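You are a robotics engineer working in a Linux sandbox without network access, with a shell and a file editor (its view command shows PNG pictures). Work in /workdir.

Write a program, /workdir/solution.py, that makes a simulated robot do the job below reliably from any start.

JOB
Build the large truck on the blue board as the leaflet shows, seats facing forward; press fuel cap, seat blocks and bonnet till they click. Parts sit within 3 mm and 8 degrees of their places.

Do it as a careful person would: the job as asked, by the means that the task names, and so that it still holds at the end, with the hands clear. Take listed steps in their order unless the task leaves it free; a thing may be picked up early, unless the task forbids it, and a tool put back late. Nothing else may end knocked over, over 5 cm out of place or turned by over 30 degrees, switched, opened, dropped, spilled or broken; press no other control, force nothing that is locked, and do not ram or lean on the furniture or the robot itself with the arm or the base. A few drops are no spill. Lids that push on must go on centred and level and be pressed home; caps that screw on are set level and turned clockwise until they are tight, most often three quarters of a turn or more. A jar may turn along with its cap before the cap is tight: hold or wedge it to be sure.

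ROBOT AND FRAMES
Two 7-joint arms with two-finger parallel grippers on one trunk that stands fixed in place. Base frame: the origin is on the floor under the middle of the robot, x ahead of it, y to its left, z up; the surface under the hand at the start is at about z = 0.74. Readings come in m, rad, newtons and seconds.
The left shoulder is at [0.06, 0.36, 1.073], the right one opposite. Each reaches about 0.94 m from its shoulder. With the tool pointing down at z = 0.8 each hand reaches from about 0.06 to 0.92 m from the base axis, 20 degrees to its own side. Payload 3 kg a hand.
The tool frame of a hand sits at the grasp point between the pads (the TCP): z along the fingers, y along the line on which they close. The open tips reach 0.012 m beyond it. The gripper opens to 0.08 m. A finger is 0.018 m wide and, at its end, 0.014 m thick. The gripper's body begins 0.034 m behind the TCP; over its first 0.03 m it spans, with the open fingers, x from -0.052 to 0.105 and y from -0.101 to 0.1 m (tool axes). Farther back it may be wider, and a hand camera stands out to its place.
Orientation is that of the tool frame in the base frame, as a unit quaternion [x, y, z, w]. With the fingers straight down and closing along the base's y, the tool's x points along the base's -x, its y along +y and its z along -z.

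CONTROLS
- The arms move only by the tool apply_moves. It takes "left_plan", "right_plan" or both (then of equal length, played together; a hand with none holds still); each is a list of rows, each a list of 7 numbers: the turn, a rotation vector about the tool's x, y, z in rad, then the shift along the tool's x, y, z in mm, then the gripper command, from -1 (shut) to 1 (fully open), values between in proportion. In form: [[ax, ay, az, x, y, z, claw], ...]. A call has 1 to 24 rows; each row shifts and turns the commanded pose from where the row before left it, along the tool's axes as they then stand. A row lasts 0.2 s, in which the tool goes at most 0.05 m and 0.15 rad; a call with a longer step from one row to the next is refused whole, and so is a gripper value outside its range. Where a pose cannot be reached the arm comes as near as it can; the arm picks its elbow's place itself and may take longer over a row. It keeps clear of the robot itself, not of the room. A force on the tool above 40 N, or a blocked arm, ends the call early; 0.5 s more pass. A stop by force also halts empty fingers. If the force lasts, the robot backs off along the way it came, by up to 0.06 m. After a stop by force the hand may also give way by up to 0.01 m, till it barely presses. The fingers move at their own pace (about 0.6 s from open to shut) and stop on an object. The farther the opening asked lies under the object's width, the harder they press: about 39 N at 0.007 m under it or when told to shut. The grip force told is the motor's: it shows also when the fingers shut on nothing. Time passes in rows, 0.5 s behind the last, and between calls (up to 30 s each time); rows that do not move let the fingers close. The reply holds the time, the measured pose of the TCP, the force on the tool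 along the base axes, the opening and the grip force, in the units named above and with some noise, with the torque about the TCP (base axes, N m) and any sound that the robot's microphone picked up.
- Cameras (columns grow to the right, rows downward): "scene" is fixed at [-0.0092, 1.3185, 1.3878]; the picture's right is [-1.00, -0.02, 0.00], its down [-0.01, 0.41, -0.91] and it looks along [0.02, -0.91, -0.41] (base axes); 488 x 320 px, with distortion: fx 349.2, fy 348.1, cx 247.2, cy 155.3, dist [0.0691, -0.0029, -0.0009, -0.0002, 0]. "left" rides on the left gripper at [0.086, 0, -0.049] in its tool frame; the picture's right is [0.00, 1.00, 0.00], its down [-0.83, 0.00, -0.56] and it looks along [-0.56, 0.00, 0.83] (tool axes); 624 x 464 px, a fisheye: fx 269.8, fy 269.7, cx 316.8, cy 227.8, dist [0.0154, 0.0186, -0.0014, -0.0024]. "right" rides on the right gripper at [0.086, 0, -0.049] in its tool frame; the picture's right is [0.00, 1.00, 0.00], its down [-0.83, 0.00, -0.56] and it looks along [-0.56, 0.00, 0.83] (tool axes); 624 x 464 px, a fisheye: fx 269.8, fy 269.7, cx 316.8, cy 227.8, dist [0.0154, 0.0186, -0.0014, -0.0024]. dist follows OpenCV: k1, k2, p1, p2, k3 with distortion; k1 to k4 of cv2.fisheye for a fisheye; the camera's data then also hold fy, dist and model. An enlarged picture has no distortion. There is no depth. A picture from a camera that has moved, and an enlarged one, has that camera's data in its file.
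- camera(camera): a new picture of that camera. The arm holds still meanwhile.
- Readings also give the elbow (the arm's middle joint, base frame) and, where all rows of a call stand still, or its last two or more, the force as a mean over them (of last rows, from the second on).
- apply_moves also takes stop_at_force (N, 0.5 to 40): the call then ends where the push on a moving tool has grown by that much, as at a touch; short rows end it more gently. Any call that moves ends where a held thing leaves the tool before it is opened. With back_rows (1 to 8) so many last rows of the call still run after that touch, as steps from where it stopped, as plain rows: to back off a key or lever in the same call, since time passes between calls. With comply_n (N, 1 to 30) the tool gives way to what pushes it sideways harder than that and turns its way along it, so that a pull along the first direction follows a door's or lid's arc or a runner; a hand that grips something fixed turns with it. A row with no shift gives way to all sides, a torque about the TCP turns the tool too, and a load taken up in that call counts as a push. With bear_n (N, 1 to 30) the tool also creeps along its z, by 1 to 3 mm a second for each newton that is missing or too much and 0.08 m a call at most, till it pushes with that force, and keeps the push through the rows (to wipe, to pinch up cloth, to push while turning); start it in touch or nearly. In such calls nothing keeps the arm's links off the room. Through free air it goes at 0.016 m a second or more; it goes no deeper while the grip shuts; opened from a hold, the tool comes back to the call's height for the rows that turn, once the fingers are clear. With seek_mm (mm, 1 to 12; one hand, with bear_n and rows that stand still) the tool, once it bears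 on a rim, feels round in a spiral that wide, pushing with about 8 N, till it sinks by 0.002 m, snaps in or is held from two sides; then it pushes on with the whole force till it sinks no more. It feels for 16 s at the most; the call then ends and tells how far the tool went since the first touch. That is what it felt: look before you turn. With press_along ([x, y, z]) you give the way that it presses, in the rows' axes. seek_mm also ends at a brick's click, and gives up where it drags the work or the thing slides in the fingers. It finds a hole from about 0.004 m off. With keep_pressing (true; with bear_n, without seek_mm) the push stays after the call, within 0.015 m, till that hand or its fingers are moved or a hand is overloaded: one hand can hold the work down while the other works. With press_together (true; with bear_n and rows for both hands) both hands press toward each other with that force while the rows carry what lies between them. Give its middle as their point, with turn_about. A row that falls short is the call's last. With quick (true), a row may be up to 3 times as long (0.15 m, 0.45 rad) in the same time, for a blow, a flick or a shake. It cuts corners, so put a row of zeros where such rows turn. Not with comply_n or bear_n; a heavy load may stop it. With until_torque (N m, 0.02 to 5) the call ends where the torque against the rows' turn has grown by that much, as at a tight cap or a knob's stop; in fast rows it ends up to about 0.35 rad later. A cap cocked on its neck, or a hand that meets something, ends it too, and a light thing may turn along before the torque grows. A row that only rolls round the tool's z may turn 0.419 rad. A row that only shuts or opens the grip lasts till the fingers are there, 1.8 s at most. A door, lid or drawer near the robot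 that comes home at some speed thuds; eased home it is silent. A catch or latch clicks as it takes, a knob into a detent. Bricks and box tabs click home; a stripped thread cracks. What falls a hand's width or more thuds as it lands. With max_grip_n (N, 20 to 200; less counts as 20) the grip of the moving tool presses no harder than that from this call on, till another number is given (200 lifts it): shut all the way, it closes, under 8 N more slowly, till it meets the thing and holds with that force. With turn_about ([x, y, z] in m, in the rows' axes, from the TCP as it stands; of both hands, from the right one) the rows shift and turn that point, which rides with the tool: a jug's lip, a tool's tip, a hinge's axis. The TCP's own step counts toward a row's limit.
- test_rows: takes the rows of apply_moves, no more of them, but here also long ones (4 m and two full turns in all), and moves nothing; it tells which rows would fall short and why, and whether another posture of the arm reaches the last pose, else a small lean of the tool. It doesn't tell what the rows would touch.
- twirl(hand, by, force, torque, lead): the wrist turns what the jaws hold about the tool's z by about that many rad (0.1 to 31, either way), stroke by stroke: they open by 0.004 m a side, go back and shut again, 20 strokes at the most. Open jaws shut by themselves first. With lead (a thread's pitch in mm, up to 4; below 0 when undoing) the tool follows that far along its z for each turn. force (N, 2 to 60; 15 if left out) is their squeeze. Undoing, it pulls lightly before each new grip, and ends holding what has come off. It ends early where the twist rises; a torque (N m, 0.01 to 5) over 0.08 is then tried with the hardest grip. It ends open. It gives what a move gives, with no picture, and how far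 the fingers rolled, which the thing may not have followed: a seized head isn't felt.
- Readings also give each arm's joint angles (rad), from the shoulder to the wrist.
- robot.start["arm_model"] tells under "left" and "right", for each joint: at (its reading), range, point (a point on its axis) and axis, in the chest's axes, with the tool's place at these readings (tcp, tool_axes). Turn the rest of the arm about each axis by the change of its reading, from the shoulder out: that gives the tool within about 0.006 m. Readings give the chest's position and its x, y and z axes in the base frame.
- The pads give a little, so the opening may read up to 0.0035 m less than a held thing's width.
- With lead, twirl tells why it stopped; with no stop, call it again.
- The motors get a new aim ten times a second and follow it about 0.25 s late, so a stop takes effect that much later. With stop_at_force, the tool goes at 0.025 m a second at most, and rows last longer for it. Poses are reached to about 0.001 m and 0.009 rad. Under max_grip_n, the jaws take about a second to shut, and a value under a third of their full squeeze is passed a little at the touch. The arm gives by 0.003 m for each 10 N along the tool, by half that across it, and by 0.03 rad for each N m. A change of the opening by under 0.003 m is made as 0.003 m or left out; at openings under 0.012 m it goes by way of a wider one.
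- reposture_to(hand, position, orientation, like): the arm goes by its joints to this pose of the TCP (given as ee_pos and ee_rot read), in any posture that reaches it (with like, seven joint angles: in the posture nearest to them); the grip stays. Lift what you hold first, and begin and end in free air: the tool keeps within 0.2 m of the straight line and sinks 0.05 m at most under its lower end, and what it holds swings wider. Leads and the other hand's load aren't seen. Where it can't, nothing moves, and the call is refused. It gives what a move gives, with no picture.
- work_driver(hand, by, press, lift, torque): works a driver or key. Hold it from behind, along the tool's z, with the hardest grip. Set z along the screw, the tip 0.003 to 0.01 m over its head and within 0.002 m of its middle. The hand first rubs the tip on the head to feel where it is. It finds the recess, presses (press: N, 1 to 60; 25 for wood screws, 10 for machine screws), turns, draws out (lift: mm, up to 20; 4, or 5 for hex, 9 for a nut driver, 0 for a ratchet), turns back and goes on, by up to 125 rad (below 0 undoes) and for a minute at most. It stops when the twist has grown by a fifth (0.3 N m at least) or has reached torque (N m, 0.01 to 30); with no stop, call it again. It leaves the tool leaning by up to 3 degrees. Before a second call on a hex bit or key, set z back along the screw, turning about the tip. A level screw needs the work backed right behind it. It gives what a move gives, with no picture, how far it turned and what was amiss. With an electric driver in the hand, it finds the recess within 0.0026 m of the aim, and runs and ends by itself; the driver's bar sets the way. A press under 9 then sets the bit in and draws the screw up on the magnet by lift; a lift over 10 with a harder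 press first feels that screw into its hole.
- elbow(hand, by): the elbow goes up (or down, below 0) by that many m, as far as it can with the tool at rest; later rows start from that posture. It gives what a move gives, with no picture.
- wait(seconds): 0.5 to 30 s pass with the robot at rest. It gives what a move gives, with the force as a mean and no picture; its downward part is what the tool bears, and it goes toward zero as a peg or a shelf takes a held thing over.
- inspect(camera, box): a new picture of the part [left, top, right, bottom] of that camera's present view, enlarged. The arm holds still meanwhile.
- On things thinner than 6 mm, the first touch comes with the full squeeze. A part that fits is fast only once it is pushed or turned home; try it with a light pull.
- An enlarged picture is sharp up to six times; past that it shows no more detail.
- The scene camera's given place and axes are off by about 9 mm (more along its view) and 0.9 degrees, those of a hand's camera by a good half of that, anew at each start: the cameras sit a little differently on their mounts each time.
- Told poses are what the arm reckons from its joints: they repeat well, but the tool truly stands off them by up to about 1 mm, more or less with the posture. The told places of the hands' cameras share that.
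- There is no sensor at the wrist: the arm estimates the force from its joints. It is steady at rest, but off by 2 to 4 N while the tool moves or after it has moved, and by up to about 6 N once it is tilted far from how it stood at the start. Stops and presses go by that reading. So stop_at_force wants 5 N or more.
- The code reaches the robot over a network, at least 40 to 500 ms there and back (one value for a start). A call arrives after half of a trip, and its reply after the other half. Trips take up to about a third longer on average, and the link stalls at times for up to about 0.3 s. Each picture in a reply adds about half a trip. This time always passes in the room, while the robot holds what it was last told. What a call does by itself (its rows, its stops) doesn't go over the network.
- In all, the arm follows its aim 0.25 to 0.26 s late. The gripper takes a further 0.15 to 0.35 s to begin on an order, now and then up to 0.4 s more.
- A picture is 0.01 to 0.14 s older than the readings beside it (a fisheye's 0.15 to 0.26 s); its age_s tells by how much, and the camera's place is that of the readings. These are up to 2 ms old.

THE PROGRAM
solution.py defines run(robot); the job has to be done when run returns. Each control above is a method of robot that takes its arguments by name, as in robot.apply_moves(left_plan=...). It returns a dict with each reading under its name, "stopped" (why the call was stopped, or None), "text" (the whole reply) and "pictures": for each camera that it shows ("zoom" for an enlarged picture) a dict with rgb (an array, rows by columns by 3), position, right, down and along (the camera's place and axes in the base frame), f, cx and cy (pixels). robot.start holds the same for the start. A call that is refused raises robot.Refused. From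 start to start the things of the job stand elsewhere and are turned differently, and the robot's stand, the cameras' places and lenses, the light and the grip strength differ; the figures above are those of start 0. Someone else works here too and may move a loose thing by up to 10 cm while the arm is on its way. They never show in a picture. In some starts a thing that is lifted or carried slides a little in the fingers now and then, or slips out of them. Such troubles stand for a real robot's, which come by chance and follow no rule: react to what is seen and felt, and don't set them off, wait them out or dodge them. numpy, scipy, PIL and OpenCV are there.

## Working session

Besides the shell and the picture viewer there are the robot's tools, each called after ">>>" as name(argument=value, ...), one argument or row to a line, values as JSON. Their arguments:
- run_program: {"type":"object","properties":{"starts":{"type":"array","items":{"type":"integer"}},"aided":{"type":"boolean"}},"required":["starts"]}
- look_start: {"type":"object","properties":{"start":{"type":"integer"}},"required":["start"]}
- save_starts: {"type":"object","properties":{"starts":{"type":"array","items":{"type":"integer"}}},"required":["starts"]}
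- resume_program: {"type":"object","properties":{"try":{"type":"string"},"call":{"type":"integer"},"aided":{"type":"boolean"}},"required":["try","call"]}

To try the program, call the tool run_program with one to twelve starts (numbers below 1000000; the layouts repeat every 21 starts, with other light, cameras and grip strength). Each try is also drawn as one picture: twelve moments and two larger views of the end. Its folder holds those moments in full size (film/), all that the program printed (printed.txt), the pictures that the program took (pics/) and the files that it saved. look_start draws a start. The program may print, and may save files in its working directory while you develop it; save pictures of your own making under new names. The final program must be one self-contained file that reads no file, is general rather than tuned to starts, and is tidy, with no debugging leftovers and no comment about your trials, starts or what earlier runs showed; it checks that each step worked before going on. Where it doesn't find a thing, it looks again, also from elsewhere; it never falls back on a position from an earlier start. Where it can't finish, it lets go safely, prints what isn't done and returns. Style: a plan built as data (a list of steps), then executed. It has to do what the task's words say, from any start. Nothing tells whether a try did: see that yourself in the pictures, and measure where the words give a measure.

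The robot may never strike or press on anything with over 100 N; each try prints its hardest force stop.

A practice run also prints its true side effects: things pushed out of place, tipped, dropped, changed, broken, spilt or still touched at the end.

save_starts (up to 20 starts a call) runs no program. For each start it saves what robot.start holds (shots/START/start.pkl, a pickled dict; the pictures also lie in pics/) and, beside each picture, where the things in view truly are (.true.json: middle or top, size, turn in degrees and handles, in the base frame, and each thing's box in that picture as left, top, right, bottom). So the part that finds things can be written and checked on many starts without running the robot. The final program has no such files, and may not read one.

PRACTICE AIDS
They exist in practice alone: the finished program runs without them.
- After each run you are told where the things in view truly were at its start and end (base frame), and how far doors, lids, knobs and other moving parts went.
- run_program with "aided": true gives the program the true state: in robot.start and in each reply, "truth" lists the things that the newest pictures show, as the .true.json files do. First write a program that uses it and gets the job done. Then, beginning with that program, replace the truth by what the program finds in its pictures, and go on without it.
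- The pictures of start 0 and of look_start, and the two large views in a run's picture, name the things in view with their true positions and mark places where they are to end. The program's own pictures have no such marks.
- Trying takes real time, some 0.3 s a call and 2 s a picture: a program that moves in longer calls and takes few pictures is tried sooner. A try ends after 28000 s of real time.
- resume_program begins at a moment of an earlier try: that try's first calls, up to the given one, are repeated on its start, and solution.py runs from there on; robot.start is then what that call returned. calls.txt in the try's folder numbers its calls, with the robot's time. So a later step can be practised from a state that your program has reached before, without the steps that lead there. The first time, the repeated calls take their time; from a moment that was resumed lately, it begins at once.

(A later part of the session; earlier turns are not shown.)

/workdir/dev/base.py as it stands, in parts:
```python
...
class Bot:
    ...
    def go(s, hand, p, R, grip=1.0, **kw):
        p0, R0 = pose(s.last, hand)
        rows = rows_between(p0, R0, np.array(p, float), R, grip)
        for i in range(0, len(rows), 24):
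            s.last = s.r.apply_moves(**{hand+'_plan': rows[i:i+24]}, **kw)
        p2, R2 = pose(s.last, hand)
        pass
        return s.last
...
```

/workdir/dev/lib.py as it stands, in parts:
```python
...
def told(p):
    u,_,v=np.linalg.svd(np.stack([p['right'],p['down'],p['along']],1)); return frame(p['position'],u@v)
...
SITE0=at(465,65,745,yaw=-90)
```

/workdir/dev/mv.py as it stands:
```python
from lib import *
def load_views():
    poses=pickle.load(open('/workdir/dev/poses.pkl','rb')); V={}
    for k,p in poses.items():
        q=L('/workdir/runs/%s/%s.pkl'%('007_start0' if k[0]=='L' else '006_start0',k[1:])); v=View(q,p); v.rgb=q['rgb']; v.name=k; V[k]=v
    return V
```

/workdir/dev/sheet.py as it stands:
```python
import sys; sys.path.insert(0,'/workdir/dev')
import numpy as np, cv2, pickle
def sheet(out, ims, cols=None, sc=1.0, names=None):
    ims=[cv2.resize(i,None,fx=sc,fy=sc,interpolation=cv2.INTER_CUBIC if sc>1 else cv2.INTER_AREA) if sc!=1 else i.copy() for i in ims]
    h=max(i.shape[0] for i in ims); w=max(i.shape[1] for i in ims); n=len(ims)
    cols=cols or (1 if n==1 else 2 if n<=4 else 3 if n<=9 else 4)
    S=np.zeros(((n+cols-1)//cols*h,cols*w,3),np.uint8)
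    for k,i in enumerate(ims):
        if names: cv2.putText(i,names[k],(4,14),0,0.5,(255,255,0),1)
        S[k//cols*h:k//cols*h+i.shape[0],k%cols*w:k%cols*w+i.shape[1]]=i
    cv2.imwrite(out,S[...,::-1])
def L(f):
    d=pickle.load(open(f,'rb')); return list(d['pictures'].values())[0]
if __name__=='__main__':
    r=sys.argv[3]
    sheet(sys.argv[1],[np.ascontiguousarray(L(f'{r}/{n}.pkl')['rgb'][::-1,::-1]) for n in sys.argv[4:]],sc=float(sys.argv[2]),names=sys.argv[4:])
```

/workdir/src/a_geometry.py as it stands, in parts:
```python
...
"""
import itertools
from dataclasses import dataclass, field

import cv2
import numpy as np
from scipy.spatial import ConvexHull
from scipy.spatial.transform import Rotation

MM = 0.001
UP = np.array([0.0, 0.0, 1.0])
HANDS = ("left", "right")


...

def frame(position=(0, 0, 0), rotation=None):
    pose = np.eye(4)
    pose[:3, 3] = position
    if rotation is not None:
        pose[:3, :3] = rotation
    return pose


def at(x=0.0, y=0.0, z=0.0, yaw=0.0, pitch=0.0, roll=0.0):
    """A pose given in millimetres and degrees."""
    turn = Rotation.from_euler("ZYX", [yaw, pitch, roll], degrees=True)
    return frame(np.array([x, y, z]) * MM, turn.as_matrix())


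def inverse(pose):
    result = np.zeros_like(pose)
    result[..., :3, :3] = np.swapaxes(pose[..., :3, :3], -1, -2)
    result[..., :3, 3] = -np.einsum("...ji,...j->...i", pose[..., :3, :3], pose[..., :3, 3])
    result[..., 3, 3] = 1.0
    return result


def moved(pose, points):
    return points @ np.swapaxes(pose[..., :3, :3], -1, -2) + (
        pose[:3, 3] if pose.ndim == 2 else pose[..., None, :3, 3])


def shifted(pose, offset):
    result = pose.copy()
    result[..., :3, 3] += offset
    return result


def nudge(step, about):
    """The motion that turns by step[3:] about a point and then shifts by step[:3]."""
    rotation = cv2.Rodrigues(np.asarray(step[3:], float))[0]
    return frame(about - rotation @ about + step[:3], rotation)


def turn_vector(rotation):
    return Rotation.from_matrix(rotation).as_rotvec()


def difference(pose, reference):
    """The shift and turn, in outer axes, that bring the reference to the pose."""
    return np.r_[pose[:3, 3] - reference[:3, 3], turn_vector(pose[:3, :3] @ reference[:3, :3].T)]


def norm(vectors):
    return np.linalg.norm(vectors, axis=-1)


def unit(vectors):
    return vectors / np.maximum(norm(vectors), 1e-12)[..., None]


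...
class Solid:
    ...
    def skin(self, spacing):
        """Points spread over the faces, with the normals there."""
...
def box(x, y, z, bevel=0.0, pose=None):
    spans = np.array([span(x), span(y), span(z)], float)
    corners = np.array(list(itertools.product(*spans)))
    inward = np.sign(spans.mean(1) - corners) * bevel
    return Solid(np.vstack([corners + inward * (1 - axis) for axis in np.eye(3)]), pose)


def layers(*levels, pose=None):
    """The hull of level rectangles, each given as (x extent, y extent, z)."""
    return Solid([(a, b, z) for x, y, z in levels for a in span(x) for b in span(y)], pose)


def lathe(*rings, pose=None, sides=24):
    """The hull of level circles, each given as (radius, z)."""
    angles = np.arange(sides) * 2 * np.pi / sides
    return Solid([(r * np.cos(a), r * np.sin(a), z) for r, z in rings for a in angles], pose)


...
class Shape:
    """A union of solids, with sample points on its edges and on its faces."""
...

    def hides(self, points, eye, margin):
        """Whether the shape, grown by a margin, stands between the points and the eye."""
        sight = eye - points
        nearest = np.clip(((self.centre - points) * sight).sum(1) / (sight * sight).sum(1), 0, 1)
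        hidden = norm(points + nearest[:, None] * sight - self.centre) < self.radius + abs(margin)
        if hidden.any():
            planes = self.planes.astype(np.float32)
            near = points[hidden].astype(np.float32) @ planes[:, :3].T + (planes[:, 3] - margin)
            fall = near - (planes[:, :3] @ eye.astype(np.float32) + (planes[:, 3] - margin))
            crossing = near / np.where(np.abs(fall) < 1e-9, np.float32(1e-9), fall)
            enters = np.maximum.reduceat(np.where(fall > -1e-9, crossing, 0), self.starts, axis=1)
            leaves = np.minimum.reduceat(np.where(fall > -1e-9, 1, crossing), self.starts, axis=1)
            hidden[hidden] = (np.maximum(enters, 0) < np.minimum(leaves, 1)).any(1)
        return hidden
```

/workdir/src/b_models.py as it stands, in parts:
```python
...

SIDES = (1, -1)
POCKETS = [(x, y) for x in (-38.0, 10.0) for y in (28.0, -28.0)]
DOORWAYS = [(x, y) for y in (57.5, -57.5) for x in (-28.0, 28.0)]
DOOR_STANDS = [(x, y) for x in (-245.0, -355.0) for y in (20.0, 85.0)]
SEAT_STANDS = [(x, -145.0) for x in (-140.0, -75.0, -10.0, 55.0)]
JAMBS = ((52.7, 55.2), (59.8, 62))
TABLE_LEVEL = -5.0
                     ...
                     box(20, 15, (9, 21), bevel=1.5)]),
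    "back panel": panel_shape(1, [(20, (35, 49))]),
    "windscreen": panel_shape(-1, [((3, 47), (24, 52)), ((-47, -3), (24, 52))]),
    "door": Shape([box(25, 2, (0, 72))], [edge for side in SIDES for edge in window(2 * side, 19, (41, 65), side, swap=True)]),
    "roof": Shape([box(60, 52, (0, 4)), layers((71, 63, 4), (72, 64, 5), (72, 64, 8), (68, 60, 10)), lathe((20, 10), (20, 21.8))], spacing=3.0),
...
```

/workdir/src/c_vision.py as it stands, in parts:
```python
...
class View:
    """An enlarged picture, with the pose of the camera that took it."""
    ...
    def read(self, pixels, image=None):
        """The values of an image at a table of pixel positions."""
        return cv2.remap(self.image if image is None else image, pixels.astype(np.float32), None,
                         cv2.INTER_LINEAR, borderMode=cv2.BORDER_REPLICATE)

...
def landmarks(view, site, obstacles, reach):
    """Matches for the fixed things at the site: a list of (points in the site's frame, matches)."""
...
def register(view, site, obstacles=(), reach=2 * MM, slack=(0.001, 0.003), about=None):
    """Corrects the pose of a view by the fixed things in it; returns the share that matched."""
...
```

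View /tmp/a.png

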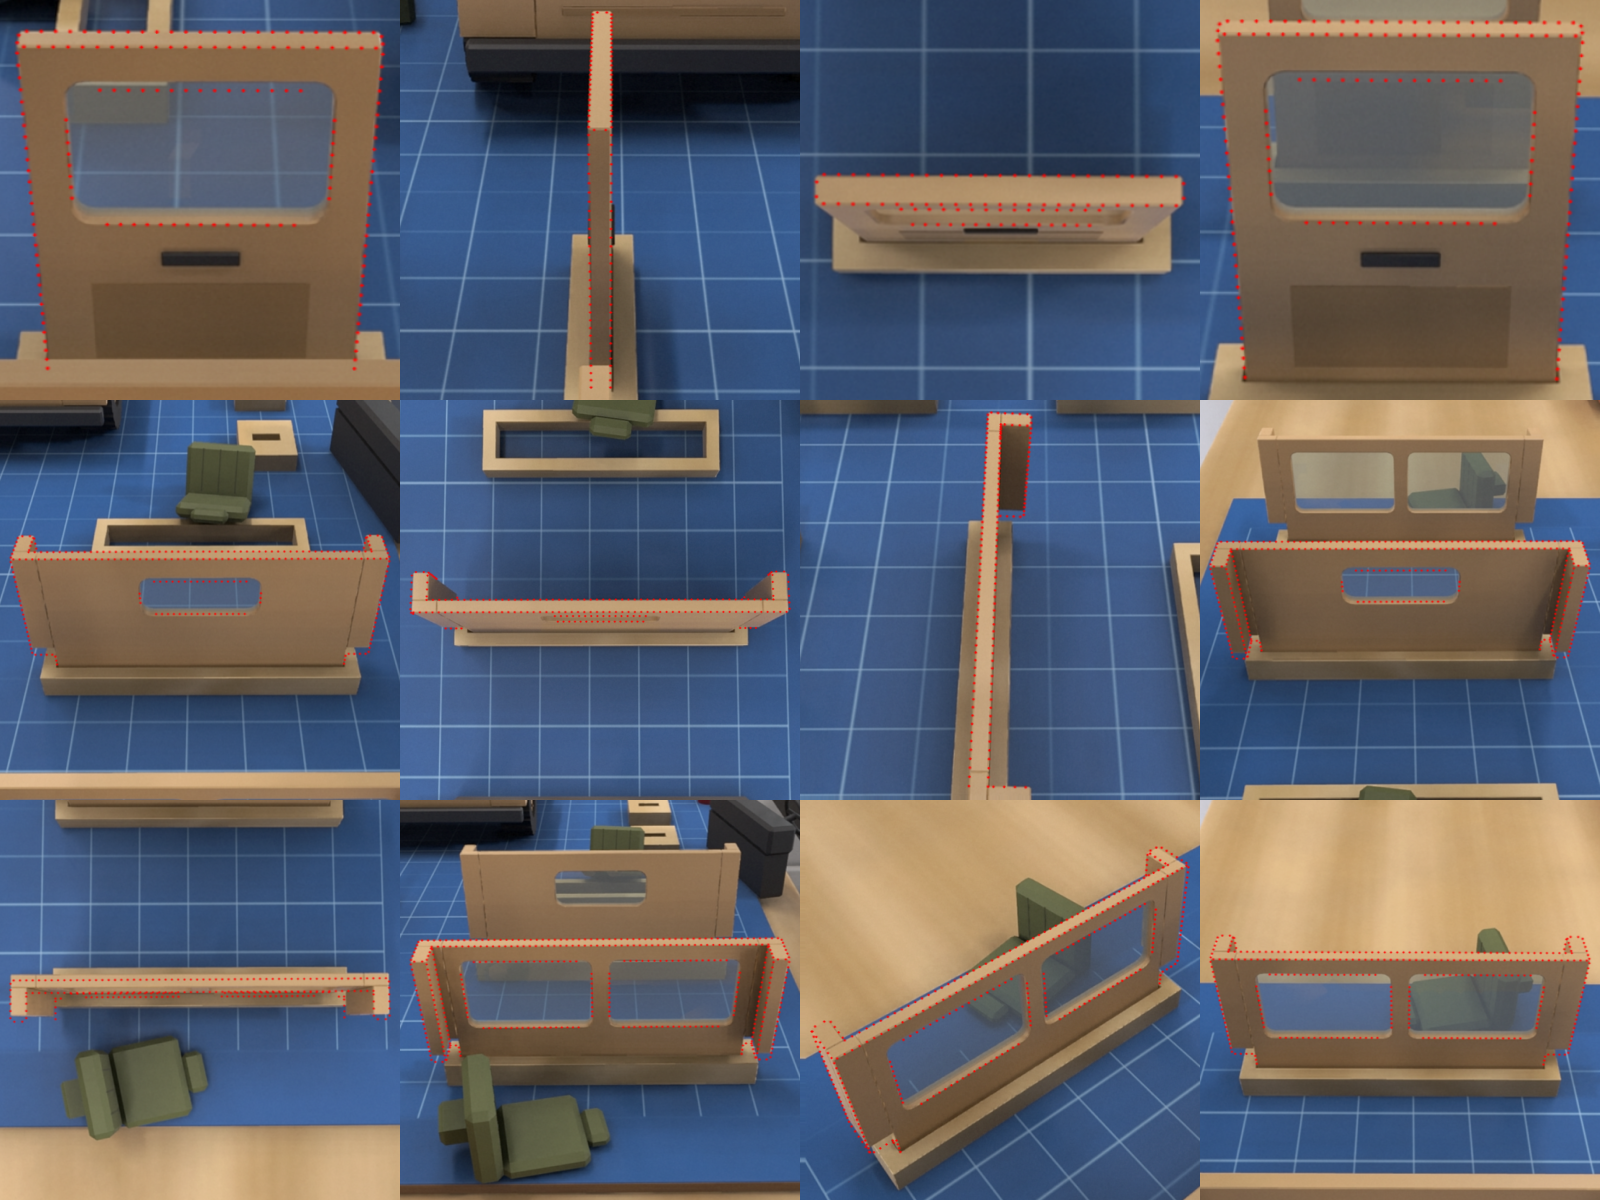

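```bash
cd /workdir; sed -i 's/\[(20, (35, 49))\]/[(20, (35, 50.5))]/; s/window(2 \* side, 19, (41, 65), side, swap=True)\]/window(2 * side, 18.8, (41, 66), side, swap=True)]/' src/b_models.py; grep -h inspect runs/005_start1/calls.txt runs/007_start0/calls.txt | head -12; grep -n "zoom(" runs/005_start1/solution.py runs/007_start0/solution.py | head; python - <<'E'
import sys; sys.path.insert(0,'/workdir/dev')
from lib import *
for f in ['005_start1/rz0','005_start1/rz1','005_start1/lz0','007_start0/hand_x','007_start0/fing_x','007_start0/leaf_a','007_start0/cal_0_15','006_start0/cap_0_0']:
    p=L('runs/'+f+'.pkl'); print(f,p['rgb'].shape,p['f'],p['cx'],p['cy'],[k for k in p])
for s in range(10):
    d=pickle.load(open(f'shots/{s}/start.pkl','rb')); p=d['pictures']['right']
    tool=frame(d['right_ee_pos'],Rotation.from_quat(d['right_ee_rot']).as_matrix())
    m=inverse(tool)@told(p)
    print(s,d['left_ee_pos'],d['right_ee_pos'],d['chest position'],p['rgb'].shape,p['f'],p['cx'],p['cy'],m[:3,3]*1e3,m[:3,2]*100)
print(d.keys()); print(d['arm_model']['right']); print(d['text'][:1500])
E
```

```text
4 4.5 s inspect
7 6.9 s inspect
11 13.3 s inspect
4 6.2 s inspect
7 10.5 s inspect
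13 20.0 s inspect
16 24.4 s inspect
20 28.2 s inspect
23 32.6 s inspect
26 37.1 s inspect
29 40.4 s inspect
33 46.1 s inspect
runs/005_start1/solution.py:37:    def zoom(s, hand, box, name):
runs/005_start1/solution.py:57:    b.zoom('right', [167,20,467,320], 'rz0')
runs/005_start1/solution.py:60:    b.zoom('right', [167,20,467,320], 'rz1')
runs/005_start1/solution.py:64:    b.zoom('left', [167,20,467,320], 'lz0')
runs/007_start0/solution.py:37:    def zoom(s, hand, box, name):
runs/007_start0/solution.py:73:    b.zoom(hand, [317-half, v0-half, 317+half, v0+half], name)
runs/007_start0/solution.py:81:    def zoom(hand, box, name):
005_start1/rz0 (624, 624, 3) 400.0 311.3 449.0 ['position', 'right', 'down', 'along', 'f', 'cx', 'cy', 'age_s', 'rgb']
005_start1/rz1 (624, 624, 3) 400.0 311.3 449.0 ['position', 'right', 'down', 'along', 'f', 'cx', 'cy', 'age_s', 'rgb']
005_start1/lz0 (624, 624, 3) 400.0 311.3 449.0 ['position', 'right', 'down', 'along', 'f', 'cx', 'cy', 'age_s', 'rgb']
007_start0/hand_x (624, 624, 3) 561.6 311.3 470.3 ['position', 'right', 'down', 'along', 'f', 'cx', 'cy', 'age_s', 'rgb']
007_start0/fing_x (624, 624, 3) 1424.2 310.5 633.0 ['position', 'right', 'down', 'along', 'f', 'cx', 'cy', 'age_s', 'rgb']
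007_start0/leaf_a (624, 624, 3) 410.0 311.4 427.0 ['position', 'right', 'down', 'along', 'f', 'cx', 'cy', 'age_s', 'rgb']
007_start0/cal_0_15 (624, 624, 3) 520.3 311.2 413.3 ['position', 'right', 'down', 'along', 'f', 'cx', 'cy', 'age_s', 'rgb']
006_start0/cap_0_0 (624, 624, 3) 1836.9 310.6 310.6 ['position', 'right', 'down', 'along', 'f', 'cx', 'cy', 'age_s', 'rgb']
0 [0.5273, 0.4295, 1.0218] [0.6684, -0.1689, 1.0335] [0.0001, -0.0001, 1.073] (464, 624, 3) 269.8 316.8 227.8 [ 85.8   0.  -49. ] [-56.14   0.21  82.75]
1 [0.481, 0.2886, 1.0442] [0.5952, -0.1538, 1.0912] [-0.0, 0.0, 1.073] (464, 624, 3) 269.8 316.8 227.8 [ 85.8    0.5  -49.37] [-56.15   0.06  82.75]
2 [0.5405, 0.4203, 1.0568] [0.6945, -0.3603, 1.0566] [-0.0, 0.0, 1.0731] (464, 624, 3) 269.8 316.8 227.8 [ 86.3   0.6 -49.4] [-56.16   0.01  82.74]
3 [0.5049, 0.415, 1.0406] [0.6532, -0.0187, 1.0487] [-0.0001, -0.0, 1.0729] (464, 624, 3) 269.8 316.8 227.8 [ 86.     0.43 -49.13] [-56.34   0.1   82.62]
4 [0.487, 0.2395, 1.108] [0.5417, -0.1596, 1.0724] [0.0001, 0.0001, 1.073] (464, 624, 3) 269.8 316.8 227.8 [ 86.1   0.6 -49.3] [-56.24  -0.1   82.68]
5 [0.6372, 0.138, 1.0746] [0.5482, -0.3658, 1.0776] [-0.0001, -0.0, 1.0729] (464, 624, 3) 269.8 316.8 227.8 [ 85.7   0.4 -48.9] [-56.3   -0.03  82.64]
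6 [0.5768, 0.2714, 1.1098] [0.6381, -0.1671, 1.0654] [-0.0002, 0.0, 1.0729] (464, 624, 3) 269.8 316.8 227.8 [ 86.6  -0.2 -48.7] [-56.23   0.07  82.69]
7 [0.4077, 0.0466, 1.0462] [0.5949, -0.3455, 1.1085] [0.0002, 0.0, 1.073] (464, 624, 3) 269.8 316.8 227.8 [ 85.5   0.  -49.2] [-56.33   0.03  82.63]
8 [0.5823, 0.296, 1.0943] [0.5868, -0.205, 1.0411] [0.0, 0.0, 1.0728] (464, 624, 3) 269.8 316.8 227.8 [ 85.7   0.5 -49.4] [-56.23  -0.09  82.69]
9 [0.5957, 0.3536, 1.1073] [0.5498, -0.1277, 1.0358] [0.0001, -0.0002, 1.0729] (464, 624, 3) 269.8 316.8 227.8 [ 85.4    0.16 -49.3 ] [-56.22   0.09  82.7 ]
dict_keys(['stopped', 'text', 't', 'left_ee_pos', 'left_ee_rot', 'left_force', 'left_moment', 'left_opening', 'left_grip_force', 'left_joint angles', 'left_elbow', 'right_ee_pos', 'right_ee_rot', 'right_force', 'right_moment', 'right_opening', 'right_grip_force', 'right_joint angles', 'right_elbow', 'chest position', 'chest axes', 'head pan, tilt', 'pictures', 'arm_model'])
{'at': [0.36861, 0.02059, 0.07435, 2.13873, -0.00105, 0.98227, 0.44715], 'range': [[-2.86234, 2.86234], [-1.72788, 1.72788], [-2.86234, 2.86234], [0.10472, 3.03687], [-2.86234, 2.86234], [-0.57596, 3.12414], [-3.64774, 2.07694]], 'point': [[0.06, -0.36, 0.0], [0.06, -0.36, 0.0], [0.0661, -0.3576, 0.3159], [0.1406, -0.3223, 0.3142], [0.4705, -0.1656, 0.1697], [0.4705, -0.1656, 0.1697], [0.5499, -0.1277, 0.0627]], 'axis': [[0.0, 0.0, 1.0], [-0.3604, 0.9328, 0.0], [0.0193, 0.0074, 0.9998], [-0.4286, 0.9035, 0.0015], [0.7511, 0.3573, -0.5551], [-0.4291, 0.9033, 0.0007], [-0.0003, 0.0007, -1.0]], 'slides': [False, False, False, False, False, False, False], 'tcp': [0.5499, -0.1277, -0.0373], 'tool_axes': [[-1.0, 0.0037, 0.0003], [0.0037, 1.0, 0.0007], [-0.0003, 0.0007, -1.0]]}
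t: 0.0
left_ee_pos: [0.5957, 0.3536, 1.1073]
left_ee_rot: [0.0, 1.0, 0.0, 0.001]
left_force: [0.0, 0.0, 0.0]
left_moment: [0.0, 0.0, 0.0]
left_opening: 0.08
left_grip_force: 0.1
left_joint angles: [0.017, -0.063, -0.007, 2.047, -0.002, 1.155, 0.012]
left_elbow: [0.1231, 0.359, 1.394]
right_ee_pos: [0.5498, -0.1277, 1.0358]
right_ee_rot: [0.002, 1.0, 0.0, 0.0]
right_force: [0.0, 0.0, 0.0]
right_moment: [0.0, 0.0, 0.0]
right_opening: 0.08
right_grip_force: 0.0
right_joint angles: [0.368, 0.021, 0.075, 2.138, -0.002, 0.983, 0.447]
right_elbow: [0.1409, -0.3221, 1.3871]
chest position: [0.0001, -0.0002, 1.0729]
chest axes: [[1.0, -0.0002, 0.0], [0.0002, 1.0, 0.0], [0.0, 0.0, 1.0]]
head pan, tilt: [-0.079, 0.963]
```

```bash
cd /workdir; cat > /tmp/t.py <<'E'
import sys; sys.path.insert(0,'/workdir/dev')
from mv import *
from scipy.optimize import least_squares
V=load_views()
d0=pickle.load(open('shots/0/start.pkl','rb')); am=d0['arm_model']['left']
def fk(q):
    T=np.eye(4); ax=[];pt=[]
    for i in range(7):
        a=T[:3,:3]@np.array(am['axis'][i]); p=moved(T,np.array(am['point'][i]))+[0,0,0]; ax.append(a); pt.append(p+[0,0,1.073])
        T=nudge(np.r_[0,0,0,unit(a)*(q[i]-am['at'][i])],p)@T
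    return np.array(ax),np.array(pt)
D=[]
for k,v in V.items():
    if k[0]!='L': continue
    r=pickle.load(open('runs/007_start0/%s.pkl'%k[1:],'rb')); q=np.array(r['state']['left_joint angles'])
    s=register(v,SITE0,reach=1.5*MM,slack=(0.005,0.02))
    n=sum(len(p) for p,m in landmarks(v,SITE0,[],1e-3))
    if n*s>60: D.append((k,told(L('runs/007_start0/%s.pkl'%k[1:])),v.pose,q,*fk(q)))
    print(k,int(n*s),q)
def res(x,jo):
    out=[]
    for k,t,p,q,ax,pt in D:
        c=t@nudge(x[:6],np.zeros(3))
        if jo:
            for i in range(7): c=nudge(np.r_[0,0,0,ax[i]*x[9+i]],pt[i])@c
        e=difference(shifted(p,x[6:9]),c); out.append(e*[1e3,1e3,1e3,300,300,300])
    return np.r_[np.ravel(out),x[9:]*100]
for jo in (0,1):
    r=least_squares(res,np.zeros(16),args=(jo,),loss='soft_l1',f_scale=0.5); print(r.x*1e3); e=r.fun[:-7].reshape(-1,6); print('rms',np.sqrt((e**2).mean(0)),np.median(abs(e),0))
E
python /tmp/t.py
```

```text
Lback_-90_45 316 [-1.38 -0.94  1.24  2.88  1.18  1.22 -2.7 ]
Lback_-90_5 212 [-0.8  -1.41  1.52  2.87  1.    1.2  -1.97]
Lback_0_40 335 [-0.96 -1.67  1.36  3.03  1.43  1.63 -0.84]
Lback_90_50 205 [-0.79 -1.41  1.5   2.84  1.21  1.31  1.13]
Lcal_-180_15 976 [ 0.53 -0.59 -0.45  2.69 -0.37  0.83 -2.79]
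Lcal_-90_15 1147 [ 0.21 -0.49 -0.1   2.61 -0.27  1.06 -1.31]
Lcal_0_15 991 [-0.07 -0.44  0.13  2.53  0.07  1.24  0.02]
Lcal_90_15 815 [-0.27 -0.51  0.3   2.61  0.39  1.06  1.36]
Ldash_-180_55 51 [-0.96 -0.68  1.4   2.72  0.84  1.19 -3.45]
Ldash_-90_5 33 [-0.94 -1.72  1.42  3.03  1.51  2.02 -2.82]
Ldash_-90_50 27 [-0.96 -1.71  1.42  3.03  1.51  2.02 -2.85]
Ldash_0_45 37 [-0.93 -1.73  1.42  3.03  1.51  2.01 -2.78]
Ldash_90_50 140 [ 0.89 -0.35 -0.06  2.96 -0.3   0.77 -3.64]
Ldoor_-180_50 137 [ 0.64  0.29 -0.56  2.18  0.2   1.   -3.2 ]
Ldoor_-90_55 197 [ 0.52  0.02 -0.68  2.57  0.6   0.71 -2.22]
Ldoor_0_5 120 [-0.7   0.36  0.83  2.12 -0.2   1.29  0.27]
Ldoor_0_55 112 [-0.13 -0.23  0.58  3.03  0.89 -0.04 -0.44]
Lseat_-180_50 57 [ 1.71 -0.41 -1.55  2.65 -0.47  0.84 -2.55]
Lseat_-90_45 70 [ 1.59 -0.65 -1.26  2.9  -1.18  0.93 -3.64]
Lseat_-90_5 70 [ 1.59 -0.65 -1.26  2.9  -1.18  0.93 -3.64]
Lseat_0_55 69 [ 1.59 -0.65 -1.26  2.9  -1.18  0.93 -3.64]
Lseat_90_45 51 [ 1.39 -0.33 -0.98  2.86 -0.72  0.7  -3.65]
Lseatb_-150_50 66 [ 1.28 -0.63 -1.74  2.5  -0.72  0.99 -2.47]
Lseatb_-60_5 48 [ 0.51 -0.07 -0.62  2.72 -0.7   0.84 -0.57]
Lseatb_-60_65 88 [ 0.66 -0.64 -1.71  2.83 -0.31  0.52 -1.74]
Lseatb_30_50 33 [-1.23 -1.01  1.51  3.03  1.57  0.83 -0.82]
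Lwind_-90_5 200 [-0.99 -1.26  1.5   2.95  1.    0.95 -2.17]
Lwind_-90_55 298 [-1.93 -0.5   1.34  2.69  0.9   1.08 -2.9 ]
Lwind_0_40 138 [-1.06 -1.72  1.49  3.04  1.5   1.58 -0.04]
Lwind_90_45 61 [-1.03 -1.34  1.43  2.93  1.25  1.24  0.79]
[-1.11 -0.95 -6.08  1.09 -5.19  1.71  0.47 -0.19  1.08  0.    0.    0.    0.    0.    0.    0.  ]
rms [0.8  1.68 1.26 1.28 0.95 0.39] [0.55 1.28 0.9  0.71 0.46 0.27]
[-1.14 -0.81 -6.23  1.39 -5.38  1.48  0.95 -0.82  1.73 -0.13 -0.64  1.17 -1.53  1.81  1.41 -0.02]
rms [0.87 1.55 1.13 1.29 0.96 0.52] [0.48 0.94 0.66 0.53 0.29 0.33]
```

```bash
cd /workdir; python - <<'E'
s=open('src/a_geometry.py').read()
s=s.replace('''import itertools
from dataclasses import dataclass, field

import cv2
import numpy as np
from scipy.spatial import ConvexHull
''','''import functools
import itertools
from dataclasses import dataclass, field

import cv2
import numpy as np
from scipy.optimize import least_squares
from scipy.spatial import ConvexHull
''')
s=s.replace('''HANDS = ("left", "right")
''','''SIDES = (1, -1)


class Trouble(Exception):
    """A step did not work out."""
''')
s=s.replace('''def frame(position=(0, 0, 0), rotation=None):
    pose = np.eye(4)
    pose[:3, 3] = position
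    if rotation is not None:
        pose[:3, :3] = rotation
    return pose
''','''def frame(position=(0, 0, 0), rotation=np.eye(3)):
    """A pose, or a stack of poses, as 4 x 4 matrices."""
    stack = np.broadcast_shapes(np.shape(position)[:-1], np.shape(rotation)[:-2])
    pose = np.zeros((*stack, 4, 4))
    pose[..., :3, :3], pose[..., :3, 3], pose[..., 3, 3] = rotation, position, 1.0
    return pose
''')
s=s.replace('''    result = np.zeros_like(pose)
    result[..., :3, :3] = np.swapaxes(pose[..., :3, :3], -1, -2)
    result[..., :3, 3] = -np.einsum("...ji,...j->...i", pose[..., :3, :3], pose[..., :3, 3])
    result[..., 3, 3] = 1.0
    return result
''','''    back = np.swapaxes(pose[..., :3, :3], -1, -2)
    return frame(-(back @ pose[..., :3, 3:])[..., 0], back)
''')
s=s.replace('''    result = pose.copy()
    result[..., :3, 3] += offset
    return result
''','''    return frame(pose[..., :3, 3] + offset, pose[..., :3, :3])
''')
s=s.replace('''def turn_vector(rotation):
    return Rotation.from_matrix(rotation).as_rotvec()
''','''def turn_vector(rotation):
    return Rotation.from_matrix(rotation).as_rotvec()


def turn_matrix(vector):
    return Rotation.from_rotvec(vector).as_matrix()
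''')
s=s.replace('''    return np.r_[pose[:3, 3] - reference[:3, 3], turn_vector(pose[:3, :3] @ reference[:3, :3].T)]
''','''    turn = pose[..., :3, :3] @ np.swapaxes(reference[..., :3, :3], -1, -2)
    return np.concatenate([pose[..., :3, 3] - reference[..., :3, 3], turn_vector(turn)], -1)
''')
s=s.replace('''    def hides(self, points''','''    def raster(self, pose):
        """The underside and top over whole millimetres of the level plane, and their first cell."""
        corners = moved(pose, self.corners)[:, :2] / MM
        first = np.floor(corners.min(0)).astype(int)
        under = np.full(np.ceil(corners.max(0)).astype(int) - first + 1, np.inf)
        top = -under
        for solid in self.solids:
            corners = moved(pose, solid.corners)[:, :2] / MM
            low, high = np.floor(corners.min(0)).astype(int), np.ceil(corners.max(0)).astype(int) + 1
            planes = solid.planes @ inverse(pose)
            rise = np.where(np.abs(planes[:, 2]) < 1e-6, 1e-6, planes[:, 2])
            xs, ys = (np.arange(a, b)[:, None] * MM for a, b in zip(low, high))
            levels = -((xs * planes[:, 0])[:, None] + ys * planes[:, 1] + planes[:, 3] - 1e-5) / rise
            lower, upper = levels[..., rise < 0].max(-1), levels[..., rise > 0].min(-1)
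            window = tuple(slice(a, b) for a, b in zip(low - first, high - first))
            under[window] = np.minimum(under[window], np.where(lower <= upper, lower, np.inf))
            top[window] = np.maximum(top[window], np.where(lower <= upper, upper, -np.inf))
        return under, top, first

    def hides(self, points''')
open('src/a_geometry.py','w').write(s)
s=open('src/b_models.py').read()
s=s.replace("SIDES = (1, -1)\n","")
open('src/b_models.py','w').write(s)
E
cat > src/d_arms.py <<'E'


# ---------------------------------------------------------------- the arms

FULL_OPENING = 80 * MM
TIP = 12 * MM
ROW_SHIFT, ROW_TURN, MOST_ROWS = 45 * MM, 0.14, 24
DOWN = np.diag([-1.0, 1.0, -1.0])
FINGER = Shape([layers((9, (0, 14.5), 12), (10.5, (0, 26), -21), (10.5, (0, 26), -34))], spacing=2.0)
PALM = Shape([layers((20, 103, -34), (30, 105, -70), (32, 105, -145)), box((-53, -20), 17, (-43, -80)),
              box((73, 112), 14, (-47, -82)), layers(((73, 95), 12, -70), ((20, 40), 12, -85), ((20, 60), 12, -105)),
              lathe((48, -105), (60, -150), (60, -260), sides=12)], spacing=6.0)
FINGER_POINTS = np.vstack([FINGER.corners, FINGER.points, FINGER.skin[FINGER.skin_normals[:, 2] > 0.9]])[::2]
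PALM_POINTS = np.vstack([PALM.corners, PALM.points[::2], PALM.skin[PALM.skin_normals[:, 2] > 0.5]])
LINK_RADIUS = 0.07


def finger_poses(opening):
    return [frame((0, opening / 2, 0)), frame((0, -opening / 2, 0), np.diag([-1.0, -1.0, 1.0]))]


def hand_bodies(pose, opening):
    """The hand as (shape, pose) pairs."""
    return [(PALM, pose), *((FINGER, pose @ finger) for finger in finger_poses(opening))]


def backed(pose, distance):
    """The tool's pose, drawn back along its fingers."""
    return shifted(pose, -distance * pose[..., :3, 2])


def pointing(yaw, pitch=0.0):
    """The tool's rotation with the fingers down, pitched toward its camera and then yawed, in degrees."""
    return at(yaw=yaw)[:3, :3] @ DOWN @ at(pitch=pitch)[:3, :3]


def lean_and_yaw(rotation):
    """Splits a rotation of the tool into a yaw, with the fingers down, and a lean that follows it."""
    fingers = rotation[..., 2]
    lean = unit(np.cross(fingers, UP)) * np.arccos(np.clip(-fingers[..., 2:], -1, 1))
    level = turn_matrix(-lean) @ rotation
    return lean, np.arctan2(-level[..., 1, 0], -level[..., 0, 0])


def camera_pose(picture):
    left, _, right = np.linalg.svd(np.stack([picture["right"], picture["down"], picture["along"]], 1))
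    return frame(picture["position"], left @ right)


class Arm:
    """One arm with its hand and camera. Both arms share one dictionary of latest readings."""

    def __init__(self, robot, hand, readings):
        self.robot, self.hand, self.readings = robot, hand, readings
        self.side = 1 if hand == "left" else -1
        model = robot.start["arm_model"][hand]
        chest = frame(robot.start["chest position"], np.transpose(robot.start["chest axes"]))
        self.zero, self.limits = np.array(model["at"]), np.array(model["range"])
        self.axes = unit(np.array(model["axis"]) @ chest[:3, :3].T)
        self.pivots = moved(chest, np.array(model["point"]))
        self.zero_pose = chest @ frame(model["tcp"], Rotation.from_matrix(np.transpose(model["tool_axes"])).as_matrix())
        self.lens = robot.start["pictures"][hand]
        self.mount = inverse(self.told) @ camera_pose(self.lens)
        self.mount_error = self.error = np.eye(4)
        self.white = np.zeros(3, np.float32)
        self.aim_opening = FULL_OPENING
        self.other = self.load = self.hold = None

    def reading(self, name):
        return np.array(self.readings[f"{self.hand}_{name}"], float)

    @property
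    def told(self):
        return frame(self.reading("ee_pos"), Rotation.from_quat(self.reading("ee_rot")).as_matrix())

    @property
    def pose(self):
        """The tool's pose, corrected by what its camera last saw of the fixed things."""
        return self.error @ self.told

    @property
    def opening(self):
        return float(self.reading("opening"))

    def bodies(self):
        return hand_bodies(self.pose, self.opening)

    # kinematics

    def chain(self, joints):
        """For rows of joint angles: the tool's poses and the joints' axes and pivots."""
        pose, axes, pivots = frame(np.zeros((len(joints), 3))), [], []
        for axis, pivot, angles in zip(self.axes, self.pivots, (joints - self.zero).T):
            axes.append(pose[:, :3, :3] @ axis)
            pivots.append(pose[:, :3, :3] @ pivot + pose[:, :3, 3])
            turn = turn_matrix(angles[:, None] * axis)
            pose = pose @ frame(pivot - turn @ pivot, turn)
        return pose @ self.zero_pose, np.stack(axes, 1), np.stack(pivots, 1)

    def heading(self, poses):
        """The direction from the shoulder to the wrist."""
        reach = backed(poses, 0.21)[..., :3, 3] - self.pivots[0]
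        return np.arctan2(reach[..., 1], reach[..., 0])

    def unwound(self, poses):
        """The lean and yaw of poses, the yaw counted within the wrist's range."""
        lean, yaw = lean_and_yaw(poses[..., :3, :3])
        middle = self.heading(poses) - self.side * np.pi / 4
        return lean, middle + (yaw - middle + np.pi) % (2 * np.pi) - np.pi

    def solve(self, poses):
        """Joint angles with the elbow up, and how awkward they are: infinite if out of reach."""
        heading, sense = self.heading(poses), np.sign(self.axes[0, 2])
        joints = np.tile([0.0, 0.1, 0.0, 2.2, 0.0, 0.9, 0.0], (len(poses), 1))
        joints[:, 0], joints[:, 6] = sense * heading, sense * (heading - self.unwound(poses)[1])
        low, high = self.limits[:, 0] + 0.06, self.limits[:, 1] - 0.06
        for _ in range(20):
            reached, axes, pivots = self.chain(joints)
            miss = difference(poses, reached) * [1, 1, 1, 0.3, 0.3, 0.3]
            slopes = np.concatenate([np.cross(axes, reached[:, None, :3, 3] - pivots), 0.3 * axes], -1)
            wish = 0.3 * (np.clip(joints, low + 0.3, high - 0.3) - joints) - joints * [0, 0, 0.1, 0, 0, 0, 0]
            gram = np.swapaxes(slopes, 1, 2) @ slopes
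            wanted = miss - (wish[:, None] @ slopes)[:, 0]
            step = wish + (slopes @ np.linalg.solve(gram + 3e-4 * np.eye(6), wanted[..., None]))[..., 0]
            joints = np.clip(joints + step / np.maximum(1, norm(step) / 0.6)[:, None], low, high)
        cramped = np.maximum(0, 1 - np.minimum(joints - low, high - joints) / 0.45)
        stretched = np.maximum(0, 1 - np.sqrt(np.abs(np.linalg.eigvalsh(gram)[:, 0])) / 0.09)
        awkward = 2 * (cramped ** 2).sum(1) + 4 * stretched ** 2 + 0.5 * joints[:, 2] ** 2 + 0.1 * joints[:, 4] ** 2
        return joints, np.where(norm(miss) < 2 * MM, awkward, np.inf)

    def links(self, joints=None):
        """Points along the middle of the arm, from the elbow to the wrist's end."""
        joints = self.reading("joint angles")[None] if joints is None else joints
        poses, _, pivots = self.chain(joints)
        forearm = [pivots[:, 3] + share * (pivots[:, 4] - pivots[:, 3]) for share in np.linspace(0, 1, 7)]
        return np.stack([*forearm, backed(poses, 0.21)[:, :3, 3]], 1)

    # motion

    def line(self, start, goal, shift=ROW_SHIFT):
        """Poses, one row apart, from just after the start to the goal."""
        (lean, goal_lean), (yaw, goal_yaw) = self.unwound(np.array([start, goal]))
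        way = goal[:3, 3] - start[:3, 3]
        if norm(difference(goal, start)[3:]) < 0.3:
            goal_yaw = yaw + (goal_yaw - yaw + np.pi) % (2 * np.pi) - np.pi
        turn = norm(goal_lean - lean) + abs(goal_yaw - yaw)
        count = int(max(1, np.ceil(norm(way) / shift), np.ceil(turn / ROW_TURN)))
        share = np.arange(1, count + 1)[:, None] / count
        rotations = turn_matrix(lean + share * (goal_lean - lean)) @ turn_matrix((yaw + share * (goal_yaw - yaw)) * UP)
        return list(frame(start[:3, 3] + share * way, rotations @ DOWN))

    def rows(self, poses):
        steps = inverse(np.array([self.pose, *poses[:-1]])) @ np.array(poses)
        claws = np.full(len(steps), 2 * self.aim_opening / FULL_OPENING - 1)
        return np.c_[turn_vector(steps[:, :3, :3]), steps[:, :3, 3] / MM, claws].tolist()

    def call(self, control, **arguments):
        try:
            reply = getattr(self.robot, control)(**arguments)
        except self.robot.Refused as refusal:
            raise Trouble(f"the robot refused: {refusal}") from refusal
        self.readings.update(reply)
        return reply

    def follow(self, poses, **options):
        """Moves the tool through poses; returns why it stopped early, if it did."""
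        rows = self.rows(poses)
        for first in range(0, len(rows), MOST_ROWS):
            reply = self.call("apply_moves", **{f"{self.hand}_plan": rows[first:first + MOST_ROWS]}, **options)
            if reply["stopped"]:
                return reply["stopped"]
        return None

    def can_follow(self, poses):
        """Asks the robot whether the arm gets through the poses from where it is."""
        every = -(-len(poses) // MOST_ROWS)
        reply = self.robot.test_rows(**{f"{self.hand}_plan": self.rows(poses[::-every][::-1])})
        return not any("fall short" in name for name in reply)

    def glide(self, goal, settle=1):
        """A short, gentle move through free air."""
        return self.follow(self.line(self.pose, goal, 12 * MM) + [goal] * settle)

    def feel(self, goal, force=8.0):
        """A slow move that ends at a touch."""
        return self.follow(self.line(self.pose, goal, 4 * MM), stop_at_force=force)

    def open_to(self, opening):
        self.aim_opening = float(np.clip(opening, 0, FULL_OPENING))
        self.follow([self.pose])

    # sight

    def fisheye(self, points, camera):
        """Where points show in the camera's own picture."""
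        local = moved(inverse(camera), points)
        angle = np.arctan2(norm(local[..., :2]), local[..., 2])
        bent = angle * np.polyval([*self.lens["dist"][::-1], 1], angle ** 2)
        return [self.lens["cx"], self.lens["cy"]] + self.lens["f"] * bent[..., None] * unit(local[..., :2])

    def camera_at(self, eye, rotation):
        """The tool's pose that puts the camera at a point."""
        return frame(eye - rotation @ self.mount[:3, 3], rotation)

    def picture(self, points):
        """An enlarged view of the points."""
        size = np.array(self.lens["rgb"].shape[1::-1])
        pixels = np.clip(self.fisheye(points, self.told @ self.mount @ self.mount_error), 0, size)
        side = np.clip(np.ptp(pixels, axis=0).max(), size[0] / 6, 0.7 * size[1])
        corner = np.clip((pixels.min(0) + pixels.max(0) - side) / 2, 0, size - side)
        corners = np.r_[corner, corner + side].astype(int).tolist()
        picture = self.robot.inspect(camera=self.hand, box=corners)["pictures"]["zoom"]
        view = View(picture, camera_pose(picture) @ self.mount_error, self.white)
        view.blockers = hand_bodies(self.told, self.opening)[1:] + self.other.bodies()
        return view
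E
python - <<'E'
import pickle
d=pickle.load(open('/workdir/shots/0/start.pkl','rb')); print(d['arm_model']['left']['axis'],d['arm_model']['left']['at'],d['arm_model']['left']['range'][6]); print(d['pictures']['left'].keys())
E
grep -rh -i "short" runs/00[89]*/printed.txt | head -5 | cut -c1-700
```

```text
[[0.0, 0.0, -1.0], [-0.1684, 0.9857, 0.0], [0.1603, 0.0274, -0.9867], [-0.1474, 0.9891, 0.0035], [-0.7826, -0.1188, 0.6111], [-0.1494, 0.9888, 0.0009], [0.0, -0.0009, 1.0]] [-0.1693, -0.16336, 0.02164, 2.39162, 0.00332, 0.91316, -0.15167] [-3.64774, 2.07694]
dict_keys(['position', 'right', 'down', 'along', 'f', 'cx', 'cy', 'fy', 'dist', 'model', 'age_s', 'rgb'])
```

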